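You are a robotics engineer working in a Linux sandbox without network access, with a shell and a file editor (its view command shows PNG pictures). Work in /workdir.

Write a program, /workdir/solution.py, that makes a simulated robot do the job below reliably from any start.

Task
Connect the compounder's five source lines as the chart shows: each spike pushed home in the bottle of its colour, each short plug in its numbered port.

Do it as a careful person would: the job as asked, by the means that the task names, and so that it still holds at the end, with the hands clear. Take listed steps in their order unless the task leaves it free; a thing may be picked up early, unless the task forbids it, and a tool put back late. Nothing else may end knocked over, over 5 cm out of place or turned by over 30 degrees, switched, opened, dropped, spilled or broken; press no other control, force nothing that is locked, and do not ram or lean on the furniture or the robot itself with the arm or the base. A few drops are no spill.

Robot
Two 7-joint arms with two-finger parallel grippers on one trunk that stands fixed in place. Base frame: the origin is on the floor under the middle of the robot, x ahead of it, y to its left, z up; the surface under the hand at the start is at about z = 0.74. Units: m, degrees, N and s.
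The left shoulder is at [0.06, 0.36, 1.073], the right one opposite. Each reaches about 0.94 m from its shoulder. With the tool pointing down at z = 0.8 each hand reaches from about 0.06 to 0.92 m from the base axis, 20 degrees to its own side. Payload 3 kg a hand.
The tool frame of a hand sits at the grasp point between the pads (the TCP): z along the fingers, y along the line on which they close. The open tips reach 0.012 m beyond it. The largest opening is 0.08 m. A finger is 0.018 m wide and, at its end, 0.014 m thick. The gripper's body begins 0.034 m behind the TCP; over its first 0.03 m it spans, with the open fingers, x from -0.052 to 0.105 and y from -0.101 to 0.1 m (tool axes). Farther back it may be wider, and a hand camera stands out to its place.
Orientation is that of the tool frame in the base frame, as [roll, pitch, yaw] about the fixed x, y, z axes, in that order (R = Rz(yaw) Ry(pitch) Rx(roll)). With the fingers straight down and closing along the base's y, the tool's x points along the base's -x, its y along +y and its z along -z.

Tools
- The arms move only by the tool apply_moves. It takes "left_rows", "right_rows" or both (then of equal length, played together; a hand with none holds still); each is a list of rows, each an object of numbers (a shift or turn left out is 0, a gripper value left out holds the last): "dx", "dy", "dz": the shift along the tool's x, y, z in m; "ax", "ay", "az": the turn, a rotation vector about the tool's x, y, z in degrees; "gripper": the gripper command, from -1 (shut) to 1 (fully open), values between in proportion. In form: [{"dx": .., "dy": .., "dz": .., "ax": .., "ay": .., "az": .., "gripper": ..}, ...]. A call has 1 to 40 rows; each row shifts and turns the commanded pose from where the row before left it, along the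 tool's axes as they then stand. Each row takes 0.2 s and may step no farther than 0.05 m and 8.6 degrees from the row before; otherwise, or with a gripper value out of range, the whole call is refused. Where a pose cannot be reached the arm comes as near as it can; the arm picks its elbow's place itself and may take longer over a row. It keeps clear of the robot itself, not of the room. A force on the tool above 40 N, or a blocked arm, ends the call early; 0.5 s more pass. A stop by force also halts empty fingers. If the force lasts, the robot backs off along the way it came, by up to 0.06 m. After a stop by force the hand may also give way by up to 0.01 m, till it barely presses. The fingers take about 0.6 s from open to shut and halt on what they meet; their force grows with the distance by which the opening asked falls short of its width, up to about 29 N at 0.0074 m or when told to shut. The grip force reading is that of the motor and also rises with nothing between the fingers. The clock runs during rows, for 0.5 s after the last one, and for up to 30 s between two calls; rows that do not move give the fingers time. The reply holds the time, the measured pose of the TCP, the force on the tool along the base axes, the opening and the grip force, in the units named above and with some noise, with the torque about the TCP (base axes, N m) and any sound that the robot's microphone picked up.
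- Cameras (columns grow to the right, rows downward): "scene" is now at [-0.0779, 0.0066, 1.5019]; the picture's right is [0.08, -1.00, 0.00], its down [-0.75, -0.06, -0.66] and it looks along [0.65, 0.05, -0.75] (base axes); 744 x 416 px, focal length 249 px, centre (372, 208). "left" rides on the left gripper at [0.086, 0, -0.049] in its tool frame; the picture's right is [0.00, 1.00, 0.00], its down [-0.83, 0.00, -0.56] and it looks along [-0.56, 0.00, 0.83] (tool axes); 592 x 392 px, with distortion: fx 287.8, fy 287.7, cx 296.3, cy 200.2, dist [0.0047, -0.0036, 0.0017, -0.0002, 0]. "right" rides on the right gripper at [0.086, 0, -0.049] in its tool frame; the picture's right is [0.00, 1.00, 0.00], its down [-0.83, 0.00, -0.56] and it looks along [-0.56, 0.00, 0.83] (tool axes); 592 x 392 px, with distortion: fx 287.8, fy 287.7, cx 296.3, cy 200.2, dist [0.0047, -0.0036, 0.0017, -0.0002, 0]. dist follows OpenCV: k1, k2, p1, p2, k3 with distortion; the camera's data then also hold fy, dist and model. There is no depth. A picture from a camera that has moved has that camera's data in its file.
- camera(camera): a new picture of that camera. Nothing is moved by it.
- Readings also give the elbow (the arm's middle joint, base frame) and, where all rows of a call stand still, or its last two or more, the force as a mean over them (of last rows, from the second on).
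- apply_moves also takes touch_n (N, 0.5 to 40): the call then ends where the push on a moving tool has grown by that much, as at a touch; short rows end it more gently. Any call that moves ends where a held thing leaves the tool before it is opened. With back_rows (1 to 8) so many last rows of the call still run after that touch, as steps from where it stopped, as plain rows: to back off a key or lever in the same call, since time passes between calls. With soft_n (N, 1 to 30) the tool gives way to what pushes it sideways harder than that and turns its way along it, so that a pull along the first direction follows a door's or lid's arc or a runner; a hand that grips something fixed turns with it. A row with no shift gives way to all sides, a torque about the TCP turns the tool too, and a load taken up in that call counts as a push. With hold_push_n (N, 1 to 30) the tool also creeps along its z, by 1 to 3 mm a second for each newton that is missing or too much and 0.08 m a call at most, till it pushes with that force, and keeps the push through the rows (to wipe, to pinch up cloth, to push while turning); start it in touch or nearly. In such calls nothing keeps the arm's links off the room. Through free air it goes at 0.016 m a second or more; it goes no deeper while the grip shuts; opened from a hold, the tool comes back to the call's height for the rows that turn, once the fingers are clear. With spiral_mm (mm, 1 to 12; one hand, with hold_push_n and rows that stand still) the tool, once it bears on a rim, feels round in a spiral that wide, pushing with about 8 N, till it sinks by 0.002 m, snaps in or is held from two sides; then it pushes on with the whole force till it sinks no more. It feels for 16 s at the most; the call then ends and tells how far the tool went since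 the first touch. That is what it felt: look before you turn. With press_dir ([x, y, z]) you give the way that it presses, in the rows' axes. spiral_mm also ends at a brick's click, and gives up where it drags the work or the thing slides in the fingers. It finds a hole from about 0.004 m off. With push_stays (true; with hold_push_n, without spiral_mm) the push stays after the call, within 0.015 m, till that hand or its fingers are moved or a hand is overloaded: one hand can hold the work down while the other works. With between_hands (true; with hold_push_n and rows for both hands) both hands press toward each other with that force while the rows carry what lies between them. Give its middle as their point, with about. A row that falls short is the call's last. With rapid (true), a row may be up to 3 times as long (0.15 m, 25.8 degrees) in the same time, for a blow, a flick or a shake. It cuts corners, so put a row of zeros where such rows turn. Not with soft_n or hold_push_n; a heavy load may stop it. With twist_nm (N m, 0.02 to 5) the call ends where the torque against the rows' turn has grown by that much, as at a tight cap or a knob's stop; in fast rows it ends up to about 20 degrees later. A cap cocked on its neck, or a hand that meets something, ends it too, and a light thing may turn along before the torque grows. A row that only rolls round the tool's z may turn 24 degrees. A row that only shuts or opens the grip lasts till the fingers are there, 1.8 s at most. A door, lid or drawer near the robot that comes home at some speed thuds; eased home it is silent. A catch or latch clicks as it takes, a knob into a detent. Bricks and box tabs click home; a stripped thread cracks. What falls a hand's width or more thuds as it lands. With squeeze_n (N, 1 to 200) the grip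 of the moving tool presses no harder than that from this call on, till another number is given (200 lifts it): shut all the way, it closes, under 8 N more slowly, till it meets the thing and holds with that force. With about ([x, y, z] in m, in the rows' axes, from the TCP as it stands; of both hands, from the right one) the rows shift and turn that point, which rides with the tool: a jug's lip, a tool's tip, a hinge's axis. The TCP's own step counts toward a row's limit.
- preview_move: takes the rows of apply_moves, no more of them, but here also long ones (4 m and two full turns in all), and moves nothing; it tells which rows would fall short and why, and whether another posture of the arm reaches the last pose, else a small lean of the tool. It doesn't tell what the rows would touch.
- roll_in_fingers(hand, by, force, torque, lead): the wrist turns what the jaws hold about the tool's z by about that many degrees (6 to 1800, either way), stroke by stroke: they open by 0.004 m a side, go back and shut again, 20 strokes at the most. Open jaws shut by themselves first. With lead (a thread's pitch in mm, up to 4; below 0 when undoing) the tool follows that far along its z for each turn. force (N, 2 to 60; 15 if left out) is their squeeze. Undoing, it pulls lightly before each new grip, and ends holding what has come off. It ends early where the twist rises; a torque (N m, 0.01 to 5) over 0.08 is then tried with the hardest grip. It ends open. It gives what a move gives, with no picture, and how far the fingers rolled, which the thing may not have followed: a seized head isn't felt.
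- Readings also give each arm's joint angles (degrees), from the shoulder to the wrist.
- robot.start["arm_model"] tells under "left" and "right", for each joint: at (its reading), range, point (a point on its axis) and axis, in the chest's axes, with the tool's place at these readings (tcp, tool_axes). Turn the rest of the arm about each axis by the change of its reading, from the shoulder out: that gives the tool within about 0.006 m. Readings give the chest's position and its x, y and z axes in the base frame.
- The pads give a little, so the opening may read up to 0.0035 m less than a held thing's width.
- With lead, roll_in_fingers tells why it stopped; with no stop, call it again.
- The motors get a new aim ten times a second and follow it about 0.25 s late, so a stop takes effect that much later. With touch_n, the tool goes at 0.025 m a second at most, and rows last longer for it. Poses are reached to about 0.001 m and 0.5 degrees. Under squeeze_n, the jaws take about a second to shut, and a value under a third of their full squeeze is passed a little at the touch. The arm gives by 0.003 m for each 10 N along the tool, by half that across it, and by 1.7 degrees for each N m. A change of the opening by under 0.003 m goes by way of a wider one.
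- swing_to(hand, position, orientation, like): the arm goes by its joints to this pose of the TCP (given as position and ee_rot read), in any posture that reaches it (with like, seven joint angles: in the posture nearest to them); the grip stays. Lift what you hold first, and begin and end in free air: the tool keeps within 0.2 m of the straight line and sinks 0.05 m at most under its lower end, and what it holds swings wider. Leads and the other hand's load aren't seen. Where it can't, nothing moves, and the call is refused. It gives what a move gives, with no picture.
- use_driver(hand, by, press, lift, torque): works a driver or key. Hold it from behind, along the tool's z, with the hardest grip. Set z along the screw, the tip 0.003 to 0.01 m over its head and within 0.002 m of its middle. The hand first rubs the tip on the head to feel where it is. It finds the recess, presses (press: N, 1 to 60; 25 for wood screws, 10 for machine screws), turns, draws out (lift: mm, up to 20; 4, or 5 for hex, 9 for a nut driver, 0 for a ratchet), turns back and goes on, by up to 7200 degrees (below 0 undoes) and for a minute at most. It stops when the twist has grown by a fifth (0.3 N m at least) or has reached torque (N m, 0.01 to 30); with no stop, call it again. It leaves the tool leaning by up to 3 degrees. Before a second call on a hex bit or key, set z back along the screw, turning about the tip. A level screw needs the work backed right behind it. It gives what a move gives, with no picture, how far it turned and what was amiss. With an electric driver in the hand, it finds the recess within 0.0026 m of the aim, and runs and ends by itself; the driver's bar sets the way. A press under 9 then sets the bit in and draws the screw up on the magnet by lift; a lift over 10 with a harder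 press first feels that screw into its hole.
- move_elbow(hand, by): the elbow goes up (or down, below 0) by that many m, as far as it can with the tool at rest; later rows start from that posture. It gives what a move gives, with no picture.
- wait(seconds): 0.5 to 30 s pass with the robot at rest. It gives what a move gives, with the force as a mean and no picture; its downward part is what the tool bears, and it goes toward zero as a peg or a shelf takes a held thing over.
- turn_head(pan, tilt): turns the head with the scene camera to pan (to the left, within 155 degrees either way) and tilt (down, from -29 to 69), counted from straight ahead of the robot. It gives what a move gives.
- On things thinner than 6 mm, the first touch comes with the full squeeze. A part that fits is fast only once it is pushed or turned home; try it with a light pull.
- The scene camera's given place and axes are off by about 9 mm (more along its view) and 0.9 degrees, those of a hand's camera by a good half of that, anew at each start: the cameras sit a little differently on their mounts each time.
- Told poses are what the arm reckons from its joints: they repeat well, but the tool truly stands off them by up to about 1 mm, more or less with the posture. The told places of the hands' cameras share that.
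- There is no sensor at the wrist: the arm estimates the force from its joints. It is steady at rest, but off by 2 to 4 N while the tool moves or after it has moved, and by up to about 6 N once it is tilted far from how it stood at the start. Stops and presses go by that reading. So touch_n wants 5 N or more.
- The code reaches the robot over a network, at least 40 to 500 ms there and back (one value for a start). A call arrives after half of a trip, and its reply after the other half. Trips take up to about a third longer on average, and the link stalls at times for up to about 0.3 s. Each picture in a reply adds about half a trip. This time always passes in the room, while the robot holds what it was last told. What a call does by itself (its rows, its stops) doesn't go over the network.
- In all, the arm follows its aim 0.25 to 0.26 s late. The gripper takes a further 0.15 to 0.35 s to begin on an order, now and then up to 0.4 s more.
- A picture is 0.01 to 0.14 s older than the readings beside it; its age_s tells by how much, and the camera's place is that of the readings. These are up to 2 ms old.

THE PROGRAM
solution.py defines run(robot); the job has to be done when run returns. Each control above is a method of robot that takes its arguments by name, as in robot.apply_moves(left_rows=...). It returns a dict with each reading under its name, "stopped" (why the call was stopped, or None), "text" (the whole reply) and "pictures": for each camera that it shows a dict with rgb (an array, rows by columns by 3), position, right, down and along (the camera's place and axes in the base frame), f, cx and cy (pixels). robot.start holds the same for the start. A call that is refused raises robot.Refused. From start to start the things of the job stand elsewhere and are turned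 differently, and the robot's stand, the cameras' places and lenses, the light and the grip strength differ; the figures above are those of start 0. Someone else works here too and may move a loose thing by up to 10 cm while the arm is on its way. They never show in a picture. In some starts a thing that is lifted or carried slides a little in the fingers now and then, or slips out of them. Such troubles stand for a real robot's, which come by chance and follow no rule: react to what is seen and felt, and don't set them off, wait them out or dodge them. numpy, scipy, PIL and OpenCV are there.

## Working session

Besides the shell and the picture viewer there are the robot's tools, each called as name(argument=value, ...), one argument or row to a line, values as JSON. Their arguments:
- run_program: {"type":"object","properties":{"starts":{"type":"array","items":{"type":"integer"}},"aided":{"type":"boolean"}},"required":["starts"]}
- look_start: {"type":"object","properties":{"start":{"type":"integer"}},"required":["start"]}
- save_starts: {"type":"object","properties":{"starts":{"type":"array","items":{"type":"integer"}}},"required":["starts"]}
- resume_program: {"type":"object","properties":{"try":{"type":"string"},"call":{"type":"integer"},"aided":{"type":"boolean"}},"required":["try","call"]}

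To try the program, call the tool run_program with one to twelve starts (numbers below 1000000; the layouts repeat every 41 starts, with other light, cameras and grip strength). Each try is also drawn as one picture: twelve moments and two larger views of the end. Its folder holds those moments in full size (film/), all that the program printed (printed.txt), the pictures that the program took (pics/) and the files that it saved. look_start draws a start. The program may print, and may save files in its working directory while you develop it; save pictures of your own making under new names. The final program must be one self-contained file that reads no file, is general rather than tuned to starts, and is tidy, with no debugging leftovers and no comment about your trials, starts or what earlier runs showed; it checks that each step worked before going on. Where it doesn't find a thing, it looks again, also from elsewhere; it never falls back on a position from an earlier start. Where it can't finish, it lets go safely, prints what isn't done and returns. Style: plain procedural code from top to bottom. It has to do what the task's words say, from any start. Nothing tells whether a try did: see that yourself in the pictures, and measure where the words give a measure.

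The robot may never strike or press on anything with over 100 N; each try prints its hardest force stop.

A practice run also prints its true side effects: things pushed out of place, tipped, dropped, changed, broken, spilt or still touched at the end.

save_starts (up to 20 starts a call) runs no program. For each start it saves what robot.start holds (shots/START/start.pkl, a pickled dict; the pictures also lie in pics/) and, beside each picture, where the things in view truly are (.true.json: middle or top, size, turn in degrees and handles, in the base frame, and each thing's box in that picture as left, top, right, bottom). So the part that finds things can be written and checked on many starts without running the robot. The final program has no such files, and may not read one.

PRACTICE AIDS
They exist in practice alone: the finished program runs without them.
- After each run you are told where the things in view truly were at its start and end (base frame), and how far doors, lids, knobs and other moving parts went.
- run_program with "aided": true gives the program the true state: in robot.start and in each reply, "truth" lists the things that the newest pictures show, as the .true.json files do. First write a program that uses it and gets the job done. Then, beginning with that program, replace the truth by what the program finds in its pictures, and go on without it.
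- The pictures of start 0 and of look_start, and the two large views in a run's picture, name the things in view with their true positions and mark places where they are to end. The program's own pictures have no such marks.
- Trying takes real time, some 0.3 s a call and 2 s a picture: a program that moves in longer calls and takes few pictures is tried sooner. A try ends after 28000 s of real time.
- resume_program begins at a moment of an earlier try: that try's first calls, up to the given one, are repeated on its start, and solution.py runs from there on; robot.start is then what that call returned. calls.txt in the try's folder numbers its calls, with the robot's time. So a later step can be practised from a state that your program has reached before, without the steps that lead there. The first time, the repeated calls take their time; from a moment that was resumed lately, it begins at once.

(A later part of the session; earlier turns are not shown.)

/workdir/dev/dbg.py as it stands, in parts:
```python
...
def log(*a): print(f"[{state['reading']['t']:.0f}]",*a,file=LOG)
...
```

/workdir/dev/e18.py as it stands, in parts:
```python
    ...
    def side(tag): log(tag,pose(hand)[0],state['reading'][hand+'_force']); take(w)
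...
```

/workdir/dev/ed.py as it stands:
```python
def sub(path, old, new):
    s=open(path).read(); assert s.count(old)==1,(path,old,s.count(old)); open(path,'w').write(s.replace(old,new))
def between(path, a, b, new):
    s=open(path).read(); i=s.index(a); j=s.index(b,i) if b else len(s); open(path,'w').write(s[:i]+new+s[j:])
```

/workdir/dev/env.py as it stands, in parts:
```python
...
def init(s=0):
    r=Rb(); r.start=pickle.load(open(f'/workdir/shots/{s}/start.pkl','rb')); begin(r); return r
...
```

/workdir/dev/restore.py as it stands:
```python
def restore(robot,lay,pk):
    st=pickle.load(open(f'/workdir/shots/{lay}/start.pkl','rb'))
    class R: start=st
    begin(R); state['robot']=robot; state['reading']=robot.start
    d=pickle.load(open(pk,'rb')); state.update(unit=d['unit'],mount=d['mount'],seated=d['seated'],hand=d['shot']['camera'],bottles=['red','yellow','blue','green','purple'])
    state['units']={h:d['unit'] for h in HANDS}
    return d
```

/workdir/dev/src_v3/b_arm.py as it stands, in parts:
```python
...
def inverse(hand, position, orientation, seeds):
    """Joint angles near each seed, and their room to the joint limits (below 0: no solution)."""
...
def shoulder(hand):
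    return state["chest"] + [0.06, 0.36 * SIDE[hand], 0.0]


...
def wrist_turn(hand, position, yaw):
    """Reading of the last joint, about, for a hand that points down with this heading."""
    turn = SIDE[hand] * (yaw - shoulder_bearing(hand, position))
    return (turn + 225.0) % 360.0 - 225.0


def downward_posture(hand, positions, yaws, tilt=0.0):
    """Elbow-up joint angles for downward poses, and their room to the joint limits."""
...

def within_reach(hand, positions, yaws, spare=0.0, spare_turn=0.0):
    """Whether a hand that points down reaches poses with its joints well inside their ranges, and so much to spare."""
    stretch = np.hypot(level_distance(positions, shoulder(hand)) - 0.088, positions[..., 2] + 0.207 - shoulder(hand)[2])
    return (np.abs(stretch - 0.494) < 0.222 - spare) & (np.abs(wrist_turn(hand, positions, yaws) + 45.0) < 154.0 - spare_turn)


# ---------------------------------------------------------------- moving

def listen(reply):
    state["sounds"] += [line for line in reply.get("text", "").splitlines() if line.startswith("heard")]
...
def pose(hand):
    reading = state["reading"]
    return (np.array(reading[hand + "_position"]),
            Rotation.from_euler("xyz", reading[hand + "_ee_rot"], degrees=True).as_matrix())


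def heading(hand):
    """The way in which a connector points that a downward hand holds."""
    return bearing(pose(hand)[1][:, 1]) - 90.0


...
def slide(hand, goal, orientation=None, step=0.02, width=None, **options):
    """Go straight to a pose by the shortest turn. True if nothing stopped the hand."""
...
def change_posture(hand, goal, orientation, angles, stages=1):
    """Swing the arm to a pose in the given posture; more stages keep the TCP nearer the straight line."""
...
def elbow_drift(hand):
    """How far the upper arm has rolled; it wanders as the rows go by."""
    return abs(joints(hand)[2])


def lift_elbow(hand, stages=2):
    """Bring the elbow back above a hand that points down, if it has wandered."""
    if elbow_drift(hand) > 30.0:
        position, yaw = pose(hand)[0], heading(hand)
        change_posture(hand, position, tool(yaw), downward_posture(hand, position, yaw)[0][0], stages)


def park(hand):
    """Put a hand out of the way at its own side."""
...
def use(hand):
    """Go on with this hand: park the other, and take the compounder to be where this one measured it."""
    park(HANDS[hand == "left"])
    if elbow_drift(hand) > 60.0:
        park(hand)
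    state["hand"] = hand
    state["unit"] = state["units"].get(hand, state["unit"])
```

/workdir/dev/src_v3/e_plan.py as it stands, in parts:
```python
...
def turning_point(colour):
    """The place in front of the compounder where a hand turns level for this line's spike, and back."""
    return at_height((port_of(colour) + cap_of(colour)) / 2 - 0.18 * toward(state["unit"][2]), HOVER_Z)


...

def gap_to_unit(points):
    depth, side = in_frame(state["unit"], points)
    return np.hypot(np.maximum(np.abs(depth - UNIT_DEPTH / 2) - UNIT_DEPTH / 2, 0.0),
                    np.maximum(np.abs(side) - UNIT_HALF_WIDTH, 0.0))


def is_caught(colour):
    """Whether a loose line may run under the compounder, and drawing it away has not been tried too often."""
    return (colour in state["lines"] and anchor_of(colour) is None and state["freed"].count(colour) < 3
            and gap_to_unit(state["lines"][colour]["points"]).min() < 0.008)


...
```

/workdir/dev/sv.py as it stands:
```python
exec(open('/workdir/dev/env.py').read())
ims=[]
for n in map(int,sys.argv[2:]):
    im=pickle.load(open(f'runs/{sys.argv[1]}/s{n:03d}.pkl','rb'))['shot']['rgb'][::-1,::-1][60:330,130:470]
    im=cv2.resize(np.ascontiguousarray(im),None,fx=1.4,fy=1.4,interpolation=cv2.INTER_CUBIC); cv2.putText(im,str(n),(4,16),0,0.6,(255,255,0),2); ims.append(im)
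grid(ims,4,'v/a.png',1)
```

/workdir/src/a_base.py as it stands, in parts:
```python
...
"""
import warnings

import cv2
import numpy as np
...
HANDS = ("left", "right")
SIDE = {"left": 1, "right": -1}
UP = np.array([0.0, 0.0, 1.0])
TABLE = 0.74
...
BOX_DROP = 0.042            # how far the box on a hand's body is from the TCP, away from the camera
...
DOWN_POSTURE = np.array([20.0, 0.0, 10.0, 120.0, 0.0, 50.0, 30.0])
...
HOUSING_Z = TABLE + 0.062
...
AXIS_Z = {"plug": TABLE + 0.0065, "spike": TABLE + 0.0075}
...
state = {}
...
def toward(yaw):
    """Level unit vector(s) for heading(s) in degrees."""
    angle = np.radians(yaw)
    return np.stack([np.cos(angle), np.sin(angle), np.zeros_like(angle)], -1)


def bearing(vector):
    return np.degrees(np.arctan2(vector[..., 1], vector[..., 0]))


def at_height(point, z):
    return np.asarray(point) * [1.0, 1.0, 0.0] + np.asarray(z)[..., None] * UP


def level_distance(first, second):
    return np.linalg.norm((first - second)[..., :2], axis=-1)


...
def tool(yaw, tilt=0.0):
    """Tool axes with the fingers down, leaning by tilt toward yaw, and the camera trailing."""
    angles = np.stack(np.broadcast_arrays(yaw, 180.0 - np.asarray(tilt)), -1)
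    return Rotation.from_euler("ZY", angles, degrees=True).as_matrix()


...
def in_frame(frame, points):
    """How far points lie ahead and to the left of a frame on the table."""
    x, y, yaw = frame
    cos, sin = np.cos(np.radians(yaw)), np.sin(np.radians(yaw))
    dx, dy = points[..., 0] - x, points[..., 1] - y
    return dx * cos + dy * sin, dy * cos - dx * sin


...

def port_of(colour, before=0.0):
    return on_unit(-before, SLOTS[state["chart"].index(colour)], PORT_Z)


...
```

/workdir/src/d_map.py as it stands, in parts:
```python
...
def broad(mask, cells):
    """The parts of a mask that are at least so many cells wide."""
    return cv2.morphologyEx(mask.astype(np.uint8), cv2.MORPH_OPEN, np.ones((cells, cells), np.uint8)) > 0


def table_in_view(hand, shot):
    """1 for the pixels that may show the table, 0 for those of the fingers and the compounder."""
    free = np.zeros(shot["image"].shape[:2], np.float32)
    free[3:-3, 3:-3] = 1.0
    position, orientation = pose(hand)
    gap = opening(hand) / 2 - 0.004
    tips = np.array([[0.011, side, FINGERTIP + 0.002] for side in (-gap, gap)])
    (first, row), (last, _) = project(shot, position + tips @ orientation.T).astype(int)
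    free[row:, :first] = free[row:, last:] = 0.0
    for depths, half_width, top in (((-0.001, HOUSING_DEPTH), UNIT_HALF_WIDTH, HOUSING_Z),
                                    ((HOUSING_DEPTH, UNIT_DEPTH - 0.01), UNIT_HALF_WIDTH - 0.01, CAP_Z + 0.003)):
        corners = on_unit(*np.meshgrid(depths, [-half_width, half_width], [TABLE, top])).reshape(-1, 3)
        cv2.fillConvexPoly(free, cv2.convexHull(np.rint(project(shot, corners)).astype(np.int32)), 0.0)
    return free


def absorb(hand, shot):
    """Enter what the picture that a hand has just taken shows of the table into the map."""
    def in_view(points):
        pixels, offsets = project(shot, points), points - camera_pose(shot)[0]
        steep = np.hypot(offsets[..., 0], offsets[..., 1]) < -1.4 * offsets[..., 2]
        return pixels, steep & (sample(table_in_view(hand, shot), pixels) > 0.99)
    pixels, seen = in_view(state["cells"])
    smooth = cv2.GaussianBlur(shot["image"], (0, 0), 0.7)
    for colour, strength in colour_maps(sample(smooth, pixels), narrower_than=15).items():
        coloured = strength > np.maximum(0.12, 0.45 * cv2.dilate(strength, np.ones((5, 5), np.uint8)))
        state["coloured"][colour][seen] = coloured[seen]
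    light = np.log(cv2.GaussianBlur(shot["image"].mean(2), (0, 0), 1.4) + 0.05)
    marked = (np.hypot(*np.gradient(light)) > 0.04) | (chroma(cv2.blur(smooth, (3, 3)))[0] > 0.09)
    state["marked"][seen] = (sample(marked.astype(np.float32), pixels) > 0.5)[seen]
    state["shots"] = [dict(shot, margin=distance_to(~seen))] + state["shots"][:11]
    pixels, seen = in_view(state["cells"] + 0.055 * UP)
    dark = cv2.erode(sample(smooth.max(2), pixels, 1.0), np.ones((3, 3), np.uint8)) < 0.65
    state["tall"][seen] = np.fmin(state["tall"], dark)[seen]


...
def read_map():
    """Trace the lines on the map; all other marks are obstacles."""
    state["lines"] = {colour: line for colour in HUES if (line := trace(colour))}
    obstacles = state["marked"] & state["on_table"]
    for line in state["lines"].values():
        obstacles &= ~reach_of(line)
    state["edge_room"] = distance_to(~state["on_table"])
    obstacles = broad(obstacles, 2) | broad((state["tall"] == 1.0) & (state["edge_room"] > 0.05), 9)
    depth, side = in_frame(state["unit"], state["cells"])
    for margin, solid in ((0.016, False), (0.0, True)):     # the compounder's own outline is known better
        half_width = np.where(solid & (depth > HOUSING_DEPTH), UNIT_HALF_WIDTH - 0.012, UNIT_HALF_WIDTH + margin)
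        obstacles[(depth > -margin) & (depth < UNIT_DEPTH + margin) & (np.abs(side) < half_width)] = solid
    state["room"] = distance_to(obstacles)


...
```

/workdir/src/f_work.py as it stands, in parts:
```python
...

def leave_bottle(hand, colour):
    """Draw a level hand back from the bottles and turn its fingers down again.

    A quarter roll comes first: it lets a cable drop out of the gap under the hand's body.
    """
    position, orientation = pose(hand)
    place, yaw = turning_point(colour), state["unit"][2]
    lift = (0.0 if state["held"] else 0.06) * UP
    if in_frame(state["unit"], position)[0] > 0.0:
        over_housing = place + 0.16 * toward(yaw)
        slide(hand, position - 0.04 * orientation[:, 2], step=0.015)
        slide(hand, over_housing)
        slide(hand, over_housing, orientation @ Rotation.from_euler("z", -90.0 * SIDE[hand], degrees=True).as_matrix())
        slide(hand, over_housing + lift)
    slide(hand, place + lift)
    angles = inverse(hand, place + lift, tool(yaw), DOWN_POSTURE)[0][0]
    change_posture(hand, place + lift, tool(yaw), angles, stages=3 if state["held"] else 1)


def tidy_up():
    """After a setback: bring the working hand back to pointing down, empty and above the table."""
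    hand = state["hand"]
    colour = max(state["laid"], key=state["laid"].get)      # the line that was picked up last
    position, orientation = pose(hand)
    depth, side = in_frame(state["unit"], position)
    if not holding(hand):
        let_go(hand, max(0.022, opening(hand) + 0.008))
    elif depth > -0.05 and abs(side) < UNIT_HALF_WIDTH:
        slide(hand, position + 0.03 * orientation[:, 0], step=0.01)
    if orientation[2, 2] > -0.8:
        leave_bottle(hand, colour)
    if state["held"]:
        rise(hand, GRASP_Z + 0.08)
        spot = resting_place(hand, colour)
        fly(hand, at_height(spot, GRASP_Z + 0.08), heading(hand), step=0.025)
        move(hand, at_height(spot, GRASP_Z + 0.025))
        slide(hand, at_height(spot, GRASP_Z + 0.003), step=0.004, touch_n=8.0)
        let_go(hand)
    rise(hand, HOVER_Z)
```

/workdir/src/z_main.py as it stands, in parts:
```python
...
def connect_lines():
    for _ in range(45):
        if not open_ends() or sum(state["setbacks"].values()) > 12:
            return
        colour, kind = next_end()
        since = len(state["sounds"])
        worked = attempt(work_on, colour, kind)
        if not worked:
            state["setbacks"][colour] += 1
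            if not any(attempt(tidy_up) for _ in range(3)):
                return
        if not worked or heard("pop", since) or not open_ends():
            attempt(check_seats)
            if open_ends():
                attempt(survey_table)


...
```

```bash
cd /workdir && python - <<'E'
exec(open('/workdir/dev/ed.py').read())
sub('src/d_map.py','np.uint8)) < 0.65','np.uint8)) < 0.58')
sub('src/d_map.py','''    obstacles = broad(obstacles, 2) | broad((state["tall"] == 1.0) & (state["edge_room"] > 0.05), 9)
''','''    unshaded = (state["edge_room"] > 0.05) & (gap_to_unit(state["cells"]) > 0.07)
    obstacles = broad(obstacles, 2) | broad((state["tall"] == 1.0) & unshaded, 9)
''')
s=open('src/e_plan.py').read(); i=s.index('def gap_to_unit'); j=s.index('def is_caught'); f=s[i:j]
open('src/e_plan.py','w').write(s[:i]+s[j:])
sub('src/a_base.py','def port_of(',f+'def port_of(')
# reach
between('src/b_arm.py','def within_reach(','# ---------------------------------------------------------------- moving','''def within_reach(hand, positions, yaws, spare=0.0, spare_turn=0.0):
    """Whether a hand that points down reaches poses with ease, clear of the other arm, and with so much to spare."""
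    stretch = np.hypot(level_distance(positions, shoulder(hand)) - 0.088, positions[..., 2] + 0.207 - shoulder(hand)[2])
    return ((np.abs(stretch - 0.494) < 0.222 - spare)
            & (level_distance(positions, shoulder(OTHER[hand])) > 0.26 + spare)
            & (np.abs(wrist_turn(hand, positions, yaws) + 45.0) < 154.0 - spare_turn))


''')
sub('src/a_base.py','''SIDE = {"left": 1, "right": -1}
''','''OTHER = {"left": "right", "right": "left"}
SIDE = {"left": 1, "right": -1}
''')
sub('src/b_arm.py','park(HANDS[hand == "left"])','park(OTHER[hand])')
sub('src/b_arm.py','''    """Bring the elbow back above a hand that points down, if it has wandered."""
    if elbow_drift(hand) > 30.0:
        position, yaw = pose(hand)[0], heading(hand)
        change_posture(hand, position, tool(yaw), downward_posture(hand, position, yaw)[0][0], stages)
''','''    """Bring the elbow back above a hand that points down, if it has wandered and the robot's body leaves room."""
    if elbow_drift(hand) > 30.0:
        position, yaw = pose(hand)[0], heading(hand)
        with suppress(state["robot"].Refused):
            change_posture(hand, position, tool(yaw), downward_posture(hand, position, yaw)[0][0], stages)
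''')
sub('src/a_base.py','import warnings\n','import warnings\nfrom contextlib import suppress\n')
between('src/f_work.py','def leave_bottle(','def tidy_up','''def shed_cables(hand, angle):
    """Roll a level hand to both sides round the box under its body, to tip off a cable that lies on that."""
    position, level = pose(hand)
    rolls = np.interp(np.arange(1, 41), [0, 10, 30, 40], [0.0, angle, -angle, 0.0])
    orientations = level @ Rotation.from_rotvec(np.outer(rolls, UP), degrees=True).as_matrix()
    follow(hand, position + BOX_DROP * (orientations[:, :, 0] - level[:, 0]), orientations)


def leave_bottle(hand, colour):
    """Draw a level hand back from the bottles without taking a cable along, and turn its fingers down again."""
    position, orientation = pose(hand)
    yaw, depth = state["unit"][2], in_frame(state["unit"], position)[0]
    place = turning_point(colour) + (0.0 if state["held"] else 0.06) * UP
    if depth > 0.0:
        back = position - (depth - 0.073) * toward(bearing(orientation[:, 2]))
        slide(hand, back, step=0.015)
        for angle in (55.0, 70.0, 80.0):
            slide(hand, at_height(back, HOUSING_Z + 0.148 + 0.0002 * (angle - 55.0)))
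            shed_cables(hand, angle)
            if slide(hand, place, touch_n=5.0):
                break
    slide(hand, place)
    angles = inverse(hand, place, tool(yaw), DOWN_POSTURE)[0][0]
    change_posture(hand, place, tool(yaw), angles, stages=3 if state["held"] else 1)


''')
sub('src/z_main.py','range(45)','range(60)')
sub('src/z_main.py','> 12:','> 20:')
s=open('dev/e18.py').read()
s=s[:s.index("    position, orientation = pose(hand)\n    slide(hand, position - 0.045")]+'''    global follow
    f0=follow
    def follow(h,P,O,*a,**k):
        if len(P)==40:
            for i in range(0,40,10): f0(h,P[i:i+10],O[i:i+10]); side('roll')
            return True
        r=f0(h,P,O,*a,**k); side(f'move {r}'); return r
    leave_bottle(hand,colour); side('end')
'''
open('dev/e19.py','w').write(s)
E
sh dev/build.sh dev/restore.py dev/e19.py
```

```text
(no output)
```

```bash
cd /workdir && python - <<'E'
exec(open('/workdir/dev/ed.py').read())
sub('src/f_work.py','HOUSING_Z + 0.148 + 0.0002 * (angle - 55.0)','HOUSING_Z + 0.15')
E
sh dev/build.sh dev/restore.py dev/e19.py
```

```text
(no output)
```

resume_program(
  try="027_start41",
  call=325,
  aided=true,
)

```text
start 41: the program ran to its end; ended at 675 s after 27 calls; force stops 0; side effects: none; picture: runs/032_start41/film.png
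truly, at the start (base frame, m): red source line middle [0.536, -0.242, 0.743]; red line spike middle [0.664, -0.271, 0.747], turned -113.0 degrees; red line plug middle [0.645, -0.311, 0.746], turned -113.0 degrees; yellow source line middle [0.496, 0.404, 0.743]; yellow line spike middle [0.624, 0.374, 0.747], turned -113.0 degrees; yellow line plug middle [0.605, 0.335, 0.746], turned -113.0 degrees; blue source line middle [0.648, -0.331, 0.743]; blue line spike middle [0.78, -0.323, 0.747], turned -118.0 degrees; blue line plug middle [0.757, -0.361, 0.746], turned -118.0 degrees; green source line middle [0.635, -0.211, 0.743]; green line spike middle [0.745, -0.178, 0.747], turned -61.0 degrees; green line plug middle [0.764, -0.218, 0.746], turned -61.0 degrees; purple source line middle [0.614, 0.255, 0.743]; purple line spike middle [0.742, 0.286, 0.747], turned -86.0 degrees; purple line plug middle [0.743, 0.242, 0.746], turned -86.0 degrees; potassium bottle middle [0.688, 0.152, 0.814], turned -80.0 degrees
truly, at the end (base frame, m): red source line middle [0.61, 0.102, 0.849]; red line spike middle [0.688, 0.152, 0.872], turned -84.0 degrees; red line plug middle [0.578, 0.016, 0.771], turned -79.0 degrees; yellow source line middle [0.594, 0.06, 0.853]; yellow line spike middle [0.698, 0.096, 0.872], turned 100.0 degrees; yellow line plug middle [0.557, 0.128, 0.771], turned -79.0 degrees; blue source line middle [0.471, -0.227, 0.747]; blue line spike middle [0.286, -0.305, 0.747], turned 87.0 degrees; blue line plug middle [0.599, -0.096, 0.771], turned -79.0 degrees; green source line middle [0.618, 0.056, 0.862]; green line spike middle [0.719, -0.016, 0.872], turned -79.0 degrees; green line plug middle [0.568, 0.072, 0.771], turned 100.0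 degrees; purple source line middle [0.621, -0.027, 0.848]; purple line spike middle [0.729, -0.072, 0.872], turned 100.0 degrees; purple line plug middle [0.588, -0.04, 0.772], turned 100.0 degrees; carrying knob middle [0.66, 0.46, 0.773], turned 90.0 degrees
```

```bash
cd /workdir; cat runs/032_start41/log.txt | grep -v shot| cut -c1-150; python dev/sv.py 032_start41 2 3 4 5 6 7 8 9
```

```text
[648]    pushed yellow spike [ 0.001  -0.0001  0.0006] ['heard: snap'] 5
[648] in [0.693  0.0931 0.886 ] [1.1, 0.7, 0.4]
[648] leave_bottle right yellow
[650] move True [0.649  0.0859 0.8857] [2.2, -0.8, 0.2]
[651] move True [0.649  0.0852 0.9513] [-0.1, 0.4, -1.7]
[654] roll [0.6552 0.0516 0.9341] [0.7, 0.8, 0.2]
[657] roll [0.6491 0.0851 0.9508] [1.1, -1.7, 0.2]
[659] roll [0.6423 0.1193 0.9328] [0.2, -0.7, -0.1]
[662] roll [0.6497 0.0851 0.9522] [0.7, 1.5, -0.3]
[671] move True [0.4564 0.0793 1.0194] [0.7, 0.1, -1.9]
[672] move True [0.4562 0.0801 1.0197] [1.2, 0.4, -0.5]
[675] end [0.4564 0.0795 1.0201] [0.2, -2.8, -0.1]
```

View /workdir/v/a.png

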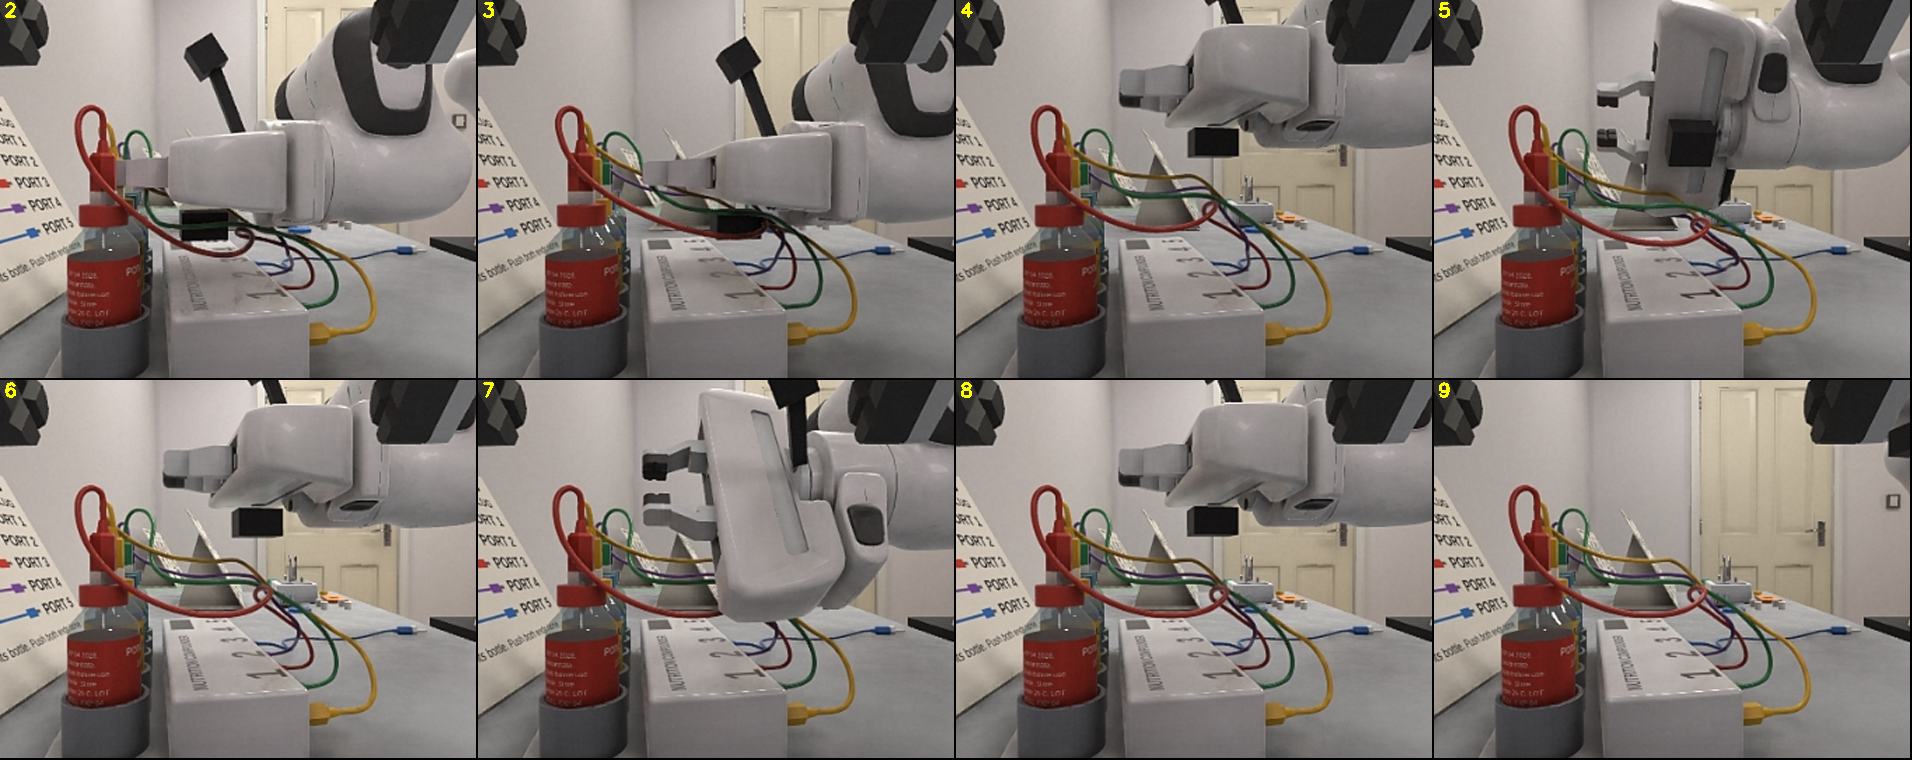

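```bash
cd /workdir && cat > dev/t9.py <<'E'
exec(open('dev/env.py').read())
import re
rows=[]
for f in sorted(glob.glob('runs/02[67]_start*/log.txt')):
    L=open(f).read().splitlines(); init(int(f.split('start')[1].split('/')[0])%41)
    for i,l in enumerate(L):
        m=re.search(r'depth (\S+) \[array\(\[(.*)\]\)\] (\S+)',l)
        if m:
            w=[x for x in L[:i] if 'work_on' in x and 'FAIL' not in x][-1].split(); n=int([x for x in L[:i] if '  shot' in x][-1].split()[2])
            z=float([x for x in L[:i] if 'closed' in x][-1].split()[-1])
            nx=[x for x in L[i:] if 'pushed' in x or 'FAIL' in x][0]
            rows.append((w[3],float(m[1]),*map(float,m[2].split(',')),(z-AXIS_Z[w[3]])*1e3,float(m[3]),f.split('/')[1],n,w[2],nx.split()[-1] if 'pushed' in nx else 'FAIL'))
pickle.dump(rows,open('dev/depths.pkl','wb'))
for k in ('plug','spike'):
    R=[r for r in rows if r[0]==k]; a=np.array([r[1:7] for r in R])
    print(k,len(R),'meas-true',(a[:,0]-a[:,3]).mean().round(1),(a[:,0]-a[:,3]).std().round(1),'nominal-true',(a[:,4]-a[:,3]).mean().round(1),(a[:,4]-a[:,3]).std().round(1))
    for r in sorted(R,key=lambda r:r[1]):
        if abs(r[1]-r[4])>1.8 or abs(r[5]-r[4])>1.8 or r[-1] not in '567': print('  meas %.1f true %.1f nom %.1f'%(r[1],r[4],r[5]),r[6:])
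E
python dev/t9.py
```

```text
plug 62 meas-true -0.5 0.9 nominal-true 0.1 1.7
  meas 2.0 true 0.1 nom 6.6 (0.0123, '027_start49', 38, 'green', 'FAIL')
  meas 2.8 true 2.3 nom 7.4 (0.0132, '027_start48', 42, 'yellow', '14')
  meas 4.0 true 6.4 nom 7.0 (0.0136, '027_start52', 40, 'purple', '5')
  meas 4.5 true 5.3 nom 7.4 (0.0134, '027_start47', 25, 'yellow', '5')
  meas 5.3 true 7.2 nom 7.5 (0.0137, '027_start45', 44, 'purple', '4')
  meas 5.5 true 4.7 nom 7.5 (0.0124, '027_start49', 62, 'green', '9')
  meas 6.0 true 7.6 nom 7.2 (0.0137, '027_start47', 31, 'green', '15')
  meas 6.8 true 8.9 nom 7.3 (0.013, '027_start45', 20, 'yellow', '8')
  meas 7.0 true 8.7 nom 7.1 (0.0132, '027_start45', 27, 'green', '4')
  meas 7.3 true 9.7 nom 7.7 (0.0136, '026_start17', 52, 'purple', 'FAIL')
  meas 7.8 true 8.7 nom 8.4 (0.0134, '027_start52', 66, 'yellow', '8')
  meas 8.0 true 9.1 nom 7.1 (0.0122, '027_start49', 55, 'blue', '8')
  meas 8.3 true 5.5 nom 7.7 (0.0134, '027_start50', 45, 'blue', '8')
  meas 10.8 true 12.0 nom 8.1 (0.0117, '027_start50', 32, 'purple', '5')
  meas 11.0 true 11.3 nom 7.3 (0.012, '026_start1', 31, 'purple', '5')
  meas 13.8 true 12.6 nom 7.0 (0.0117, '027_start50', 19, 'green', '6')
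spike 59 meas-true 1.2 1.2 nominal-true 0.5 1.4
  meas 2.5 true 1.7 nom 6.1 (0.0141, '026_start1', 64, 'yellow', '16')
  meas 3.0 true 3.3 nom 5.9 (0.0151, '027_start47', 53, 'purple', '5')
  meas 4.0 true 4.0 nom 6.5 (0.0152, '027_start50', 50, 'blue', '6')
  meas 5.5 true 4.2 nom 6.7 (0.0149, '026_start17', 72, 'blue', '5')
  meas 6.0 true 4.2 nom 6.0 (0.0151, '027_start49', 83, 'red', '6')
  meas 6.3 true 3.5 nom 6.2 (0.0153, '027_start52', 83, 'green', '5')
  meas 6.5 true 3.6 nom 6.9 (0.0153, '027_start41', 44, 'red', '5')
  meas 7.0 true 4.5 nom 5.2 (0.0153, '027_start41', 113, 'blue', '5')
  meas 7.3 true 5.2 nom 6.2 (0.0155, '027_start45', 61, 'green', '4')
  meas 7.3 true 4.9 nom 5.7 (0.0155, '027_start52', 75, 'red', '5')
  meas 7.3 true 5.3 nom 6.4 (0.0155, '027_start52', 87, 'yellow', '10')
  meas 7.5 true 5.1 nom 6.4 (0.0155, '027_start48', 125, 'blue', '13')
  meas 7.8 true 5.1 nom 6.5 (0.0154, '027_start51', 72, 'blue', '6')
  meas 8.0 true 5.2 nom 6.4 (0.0155, '027_start45', 65, 'yellow', '8')
  meas 8.0 true 5.3 nom 6.7 (0.015, '027_start52', 79, 'purple', '5')
  meas 8.3 true 6.6 nom 6.7 (0.0155, '026_start16', 57, 'blue', '13')
  meas 8.3 true 5.9 nom 6.8 (0.0157, '027_start51', 47, 'yellow', '6')
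  meas 8.5 true 6.5 nom 7.0 (0.0156, '026_start3', 57, 'green', '9')
  meas 8.5 true 6.2 nom 7.5 (0.0155, '027_start48', 62, 'purple', '5')
  meas 8.5 true 5.5 nom 5.6 (0.0155, '027_start51', 68, 'red', '9')
  meas 8.8 true 6.8 nom 7.3 (0.0155, '027_start47', 58, 'yellow', '12')
  meas 8.8 true 6.3 nom 6.4 (0.0155, '027_start51', 55, 'green', '23')
  meas 9.3 true 6.1 nom 7.0 (0.0156, '027_start47', 71, 'green', '8')
  meas 9.3 true 9.2 nom 6.8 (0.015, '027_start50', 62, 'red', '6')
  meas 9.5 true 7.4 nom 7.3 (0.0157, '027_start49', 67, 'green', '6')
  meas 10.0 true 5.8 nom 5.9 (0.0155, '027_start41', 57, 'green', '5')
  meas 11.0 true 8.6 nom 6.9 (0.015, '027_start48', 91, 'red', '12')
  meas 14.3 true 12.7 nom 7.2 (0.0134, '027_start47', 67, 'blue', '16')
```

```bash
cd /workdir && ls && wc -l src/*.py && cat src/a_base.py src/b_arm.py
```

```text
__pycache__
dev
pics
runs
shots
solution.py
src
start0
v
  147 src/a_base.py
  234 src/b_arm.py
  285 src/c_unit.py
  204 src/d_map.py
  296 src/e_plan.py
  285 src/f_work.py
  128 src/z_main.py
 1579 total
"""Connect the compounder's five source lines as its chart shows.

The program finds the compounder, reads the chart and the bottle caps, and
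calibrates both hand cameras on the ports. It seats all plugs first, laying
each spike end out on the free table, and then seats the spikes.
"""
import warnings
from contextlib import suppress

import cv2
import numpy as np
from scipy import ndimage
from scipy.optimize import least_squares, minimize
from scipy.sparse.csgraph import dijkstra, minimum_spanning_tree
from scipy.spatial import cKDTree
from scipy.spatial.distance import cdist
from scipy.spatial.transform import Rotation

HANDS = ("left", "right")
OTHER = {"left": "right", "right": "left"}
SIDE = {"left": 1, "right": -1}
UP = np.array([0.0, 0.0, 1.0])
TABLE = 0.74
FINGERTIP = 0.012           # how far the tips reach beyond the TCP
BOX_DROP = 0.042            # how far the box on a hand's body is from the TCP, away from the camera

# Heights of the TCP.
GRASP_Z = TABLE + FINGERTIP + 0.002
LOOK_Z = TABLE + 0.125      # for the last look before a grasp
HOVER_Z = TABLE + 0.22      # clears the bottles
TRAVEL_Z = TABLE + 0.32     # clears everything on the table
CARRY_Z = TABLE + 0.48      # a line that is held by its plug hangs free
PORT_VIEW = 0.06            # how far above a port's height the hand stops to look at it

# Joint angles, about, of an arm in front of the compounder with its fingers level and down.
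LEVEL_POSTURE = np.array([60.0, 60.0, -40.0, 95.0, -125.0, 43.0, 0.0])
DOWN_POSTURE = np.array([20.0, 0.0, 10.0, 120.0, 0.0, 50.0, 30.0])

# The compounder, measured from the middle of its front face.
PITCH = 0.057
PORT_Z = TABLE + 0.031
HOUSING_Z = TABLE + 0.062
CAP_Z = TABLE + 0.126
BOTTLE_DEPTH = 0.124
HOUSING_DEPTH = 0.09
UNIT_DEPTH = 0.16
UNIT_HALF_WIDTH = 0.15
SLOTS = np.arange(2, -3, -1) * PITCH        # ports and bottles, from left to right
PRINT_CELL = 0.00075        # of the view of the housing's top

# The lines. A connector's place is the middle of its coloured body.
LINE = 0.5
BODY = 0.027
CHAMFER = 0.0015            # of the body's edges
AXIS_Z = {"plug": TABLE + 0.0065, "spike": TABLE + 0.0075}
WIDTH = {"plug": 0.015, "spike": 0.017}
TIP = {"plug": 0.0215, "spike": 0.0395}     # how far the pin's tip is ahead of the place
HOME = {"plug": 0.0124, "spike": 0.019}     # how far the place is from the face or the cap when home
GRIP_BACK = {"plug": 0.003, "spike": 0.0}   # how far behind the place the fingers hold it
PUSH = {"plug": 18.0, "spike": 22.0}
HUES = {"red": 30.0, "yellow": 75.0, "green": 162.0, "blue": 247.0, "purple": 310.0}

# The map of the table: rows run along x, columns along y.
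CELL = 0.002
MAP_ORIGIN = np.array([0.1, -0.9])
MAP_SHAPE = (500, 900)

state = {}


class Setback(Exception):
    """A step did not work out; the caller tidies up and tries again."""


# ---------------------------------------------------------------- geometry

def toward(yaw):
    """Level unit vector(s) for heading(s) in degrees."""
    angle = np.radians(yaw)
    return np.stack([np.cos(angle), np.sin(angle), np.zeros_like(angle)], -1)


def bearing(vector):
    return np.degrees(np.arctan2(vector[..., 1], vector[..., 0]))


def at_height(point, z):
    return np.asarray(point) * [1.0, 1.0, 0.0] + np.asarray(z)[..., None] * UP


def level_distance(first, second):
    return np.linalg.norm((first - second)[..., :2], axis=-1)


def angle_between(first, second):
    return np.abs((first - second + 180.0) % 360.0 - 180.0)


def tool(yaw, tilt=0.0):
    """Tool axes with the fingers down, leaning by tilt toward yaw, and the camera trailing."""
    angles = np.stack(np.broadcast_arrays(yaw, 180.0 - np.asarray(tilt)), -1)
    return Rotation.from_euler("ZY", angles, degrees=True).as_matrix()


def level_tool(yaw):
    """Tool axes with the fingers level toward yaw and the camera on top."""
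    return tool(yaw + 180.0, -90.0)


def in_base(frame, ahead, left, z):
    """Point(s) so far ahead and to the left of a frame on the table, which is (x, y, yaw)."""
    x, y, yaw = frame
    cos, sin = np.cos(np.radians(yaw)), np.sin(np.radians(yaw))
    return np.stack(np.broadcast_arrays(x + ahead * cos - left * sin, y + ahead * sin + left * cos, z), -1)


def in_frame(frame, points):
    """How far points lie ahead and to the left of a frame on the table."""
    x, y, yaw = frame
    cos, sin = np.cos(np.radians(yaw)), np.sin(np.radians(yaw))
    dx, dy = points[..., 0] - x, points[..., 1] - y
    return dx * cos + dy * sin, dy * cos - dx * sin


def frames(points, yaws):
    """A column of frames, to be used with a row of offsets or points."""
    return points[:, :1], points[:, 1:2], yaws[:, None]


def on_unit(depth, side, z):
    """Point(s) so far behind the compounder's face and to the left of its middle."""
    return in_base(state["unit"], depth, side, z)


def gap_to_unit(points):
    depth, side = in_frame(state["unit"], points)
    return np.hypot(np.maximum(np.abs(depth - UNIT_DEPTH / 2) - UNIT_DEPTH / 2, 0.0),
                    np.maximum(np.abs(side) - UNIT_HALF_WIDTH, 0.0))


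def port_of(colour, before=0.0):
    return on_unit(-before, SLOTS[state["chart"].index(colour)], PORT_Z)


def cap_of(colour):
    return on_unit(BOTTLE_DEPTH, SLOTS[state["bottles"].index(colour)], CAP_Z)


# ---------------------------------------------------------------- arm model

def forward(hand, angles):
    """TCP, tool axes, joint points and joint axes for each row of joint angles."""
    model = state["model"][hand]
    turn = np.tile(state["chest_axes"], (len(angles), 1, 1))
    shift = np.tile(state["chest"], (len(angles), 1))
    points, axes = [], []
    for i in range(7):
        axis, point = np.array(model["axis"][i]), np.array(model["point"][i])
        points.append(turn @ point + shift)
        axes.append(turn @ axis)
        joint = Rotation.from_rotvec(np.outer(angles[:, i] - model["at"][i], axis), degrees=True).as_matrix()
        shift = shift + np.einsum("nij,nj->ni", turn, point - joint @ point)
        turn = turn @ joint
    return (turn @ np.array(model["tcp"]) + shift, turn @ np.array(model["tool_axes"]).T,
            np.stack(points, 1), np.stack(axes, 1))


def inverse(hand, position, orientation, seeds):
    """Joint angles near each seed, and their room to the joint limits (below 0: no solution)."""
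    low, high = np.array(state["model"][hand]["range"]).T
    angles = np.clip(np.atleast_2d(seeds).astype(float), low, high)
    for _ in range(25):
        tcp, axes, points, joint_axes = forward(hand, angles)
        twist = Rotation.from_matrix(orientation @ axes.transpose(0, 2, 1)).as_rotvec()
        error = np.hstack([position - tcp, 0.3 * twist])
        jacobian = np.concatenate([np.cross(joint_axes, tcp[:, None] - points), 0.3 * joint_axes], 2)
        damped = jacobian.transpose(0, 2, 1) @ jacobian + 1e-4 * np.eye(6)
        change = (jacobian @ np.linalg.solve(damped, error[..., None]))[..., 0]
        change *= np.minimum(1.0, 0.4 / (np.abs(change).max(1, keepdims=True) + 1e-9))
        angles = np.clip(angles + np.degrees(change), low, high)
    solved = (np.linalg.norm(error, axis=1) < 5e-4) & (points[:, 3, 2] > TABLE + 0.28)
    return angles, np.where(solved, np.minimum(angles - low, high - angles).min(1), -1.0)


def shoulder(hand):
    return state["chest"] + [0.06, 0.36 * SIDE[hand], 0.0]


def shoulder_bearing(hand, position):
    return bearing(position - shoulder(hand))


def wrist_turn(hand, position, yaw):
    """Reading of the last joint, about, for a hand that points down with this heading."""
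    turn = SIDE[hand] * (yaw - shoulder_bearing(hand, position))
    return (turn + 225.0) % 360.0 - 225.0


def downward_posture(hand, positions, yaws, tilt=0.0):
    """Elbow-up joint angles for downward poses, and their room to the joint limits."""
    positions = np.atleast_2d(positions)
    yaws = np.broadcast_to(yaws, len(positions))
    seeds = np.tile([0.0, 20.0, 0.0, 100.0, 0.0, 55.0, 0.0], (len(positions), 1))
    seeds[:, 0] = -SIDE[hand] * shoulder_bearing(hand, positions)
    seeds[:, 6] = wrist_turn(hand, positions, yaws)
    return inverse(hand, positions, tool(yaws, tilt), seeds)


def within_reach(hand, positions, yaws, spare=0.0, spare_turn=0.0):
    """Whether a hand that points down reaches poses with ease, clear of the other arm, and with so much to spare."""
    stretch = np.hypot(level_distance(positions, shoulder(hand)) - 0.088, positions[..., 2] + 0.207 - shoulder(hand)[2])
    return ((np.abs(stretch - 0.494) < 0.222 - spare)
            & (level_distance(positions, shoulder(OTHER[hand])) > 0.26 + spare)
            & (np.abs(wrist_turn(hand, positions, yaws) + 45.0) < 154.0 - spare_turn))


# ---------------------------------------------------------------- moving

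def listen(reply):
    state["sounds"] += [line for line in reply.get("text", "").splitlines() if line.startswith("heard")]


def keep(reply):
    """Note a reply's readings and sounds."""
    state["reading"] = reply
    listen(reply)
    return reply


def heard(word, since):
    return any(word in line for line in state["sounds"][since:])


def pose(hand):
    reading = state["reading"]
    return (np.array(reading[hand + "_position"]),
            Rotation.from_euler("xyz", reading[hand + "_ee_rot"], degrees=True).as_matrix())


def heading(hand):
    """The way in which a connector points that a downward hand holds."""
    return bearing(pose(hand)[1][:, 1]) - 90.0


def opening(hand):
    return state["reading"][hand + "_opening"]


def joints(hand):
    return np.array(state["reading"][hand + "_joint angles"])


def send(hand, rows, **options):
    return keep(state["robot"].apply_moves(**{hand + "_rows": rows}, **options))


def gripper_value(width):
    return float(np.clip(width / 0.04 - 1.0, -1.0, 1.0))


def grip(hand, width):
    """Open or close the fingers. True if nothing stopped the hand."""
    return not send(hand, [{"gripper": gripper_value(width)}])["stopped"]


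def follow(hand, positions, orientations, width=None, **options):
    """Go through these poses, a row each. True if nothing stopped the hand."""
    position, orientation = pose(hand)
    rows = []
    for next_position, next_orientation in zip(positions, orientations):
        shift = orientation.T @ (next_position - position)
        turn = Rotation.from_matrix(orientation.T @ next_orientation).as_rotvec(degrees=True)
        rows.append(dict(zip(("dx", "dy", "dz", "ax", "ay", "az"), map(float, (*shift, *turn)))))
        position, orientation = next_position, next_orientation
    if width is not None:
        rows[0]["gripper"] = gripper_value(width)
    return not any(send(hand, rows[i:i + 40], **options)["stopped"] for i in range(0, len(rows), 40))


def slide(hand, goal, orientation=None, step=0.02, width=None, **options):
    """Go straight to a pose by the shortest turn. True if nothing stopped the hand."""
    position, now = pose(hand)
    turn = np.zeros(3) if orientation is None else Rotation.from_matrix(now.T @ orientation).as_rotvec()
    count = int(max(np.linalg.norm(goal - position) / step, np.degrees(np.linalg.norm(turn)) / 7.0)) + 1
    shares = np.arange(1, count + 1)[:, None] / count
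    return follow(hand, position + shares * (goal - position),
                  now @ Rotation.from_rotvec(shares * turn).as_matrix(), width, **options)


def check_arrival(hand, unstopped, goal, tolerance=0.012):
    if not unstopped:
        raise Setback(f"the {hand} hand was stopped on its way")
    if np.linalg.norm(pose(hand)[0] - goal) > tolerance:
        raise Setback(f"the {hand} hand fell short of its goal")


def move(hand, goal, orientation=None, step=0.02, width=None):
    check_arrival(hand, slide(hand, goal, orientation, step, width), goal)


def travel(hand, points, yaws, tilt=0.0, step=0.045, ramp=1, width=None):
    """Take a downward hand through points with these headings, turning the way that the wrist has room for.

    The speed builds up and dies down over ramp rows, which keeps a hanging line from swinging.
    """
    position, now = pose(hand)
    yaw_now = heading(hand)
    tilt_now = np.degrees(np.arctan2(now[:, 2] @ toward(yaw_now), -now[2, 2]))
    roll = Rotation.from_matrix(tool(yaw_now, tilt_now).T @ now).as_rotvec()
    path = np.vstack([position, points])
    expected = (SIDE[hand] * np.diff(np.r_[joints(hand)[6], wrist_turn(hand, path[1:], yaws)])
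                + np.diff(shoulder_bearing(hand, path)))
    swings = expected + (np.diff(np.r_[yaw_now, yaws]) - expected + 180.0) % 360.0 - 180.0
    lean = np.hypot(tilt - tilt_now, np.degrees(np.linalg.norm(roll))) / len(swings)
    rows = np.maximum(np.linalg.norm(np.diff(path, axis=0), axis=1) / step, np.hypot(swings, lean) / 7.0) + 1e-6
    count = int(rows.sum()) + 1
    shares = np.cumsum(np.convolve(np.ones(count), np.ones(ramp))) / (count * ramp)
    marks = np.r_[0.0, np.cumsum(rows)] / rows.sum()
    x, y, z, swing, share = (np.interp(shares, marks, values) for values in
                             (*path.T, np.r_[0.0, np.cumsum(swings)], np.linspace(0.0, 1.0, len(path))))
    orientations = (tool(yaw_now + swing, tilt_now + share * (tilt - tilt_now))
                    @ Rotation.from_rotvec(np.outer(1.0 - share, roll)).as_matrix())
    check_arrival(hand, follow(hand, np.stack([x, y, z], 1), orientations, width), path[-1])


def fly(hand, goal, yaw, **options):
    travel(hand, goal[None], np.array([yaw]), **options)


def rise(hand, z, step=0.04):
    """Go straight up to a height, as far as the arm reaches."""
    position = pose(hand)[0]
    if position[2] < z - 0.005:
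        slide(hand, at_height(position, z), step=step)


def change_posture(hand, goal, orientation, angles, stages=1):
    """Swing the arm to a pose in the given posture; more stages keep the TCP nearer the straight line."""
    start, start_angles = pose(hand)[0], joints(hand)
    for share in np.arange(1, stages + 1) / stages:
        position = start + share * (goal - start)
        like = start_angles + share * (angles - start_angles)
        axes = orientation if share == 1 else forward(hand, like[None])[1][0]
        like = inverse(hand, position, axes, like)[0][0]
        with warnings.catch_warnings():
            warnings.simplefilter("ignore")         # a level hand is a gimbal lock of these angles
            euler = Rotation.from_matrix(axes).as_euler("xyz", degrees=True)
        reply = keep(state["robot"].swing_to(hand=hand, position=position.tolist(),
                                             orientation=euler.tolist(), like=like.tolist()))
        check_arrival(hand, not reply["stopped"], position)


def elbow_drift(hand):
    """How far the upper arm has rolled; it wanders as the rows go by."""
    return abs(joints(hand)[2])


def lift_elbow(hand, stages=2):
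    """Bring the elbow back above a hand that points down, if it has wandered and the robot's body leaves room."""
    if elbow_drift(hand) > 30.0:
        position, yaw = pose(hand)[0], heading(hand)
        with suppress(state["robot"].Refused):
            change_posture(hand, position, tool(yaw), downward_posture(hand, position, yaw)[0][0], stages)


def park(hand):
    """Put a hand out of the way at its own side."""
    place = np.array([0.44, 0.74 * SIDE[hand], TRAVEL_Z + 0.04])
    if np.linalg.norm(pose(hand)[0] - place) > 0.02:
        rise(hand, TRAVEL_Z)
        fly(hand, place, 30.0 * SIDE[hand])
    lift_elbow(hand, stages=1)


def use(hand):
    """Go on with this hand: park the other, and take the compounder to be where this one measured it."""
    park(OTHER[hand])
    if elbow_drift(hand) > 60.0:
        park(hand)
    state["hand"] = hand
    state["unit"] = state["units"].get(hand, state["unit"])
```

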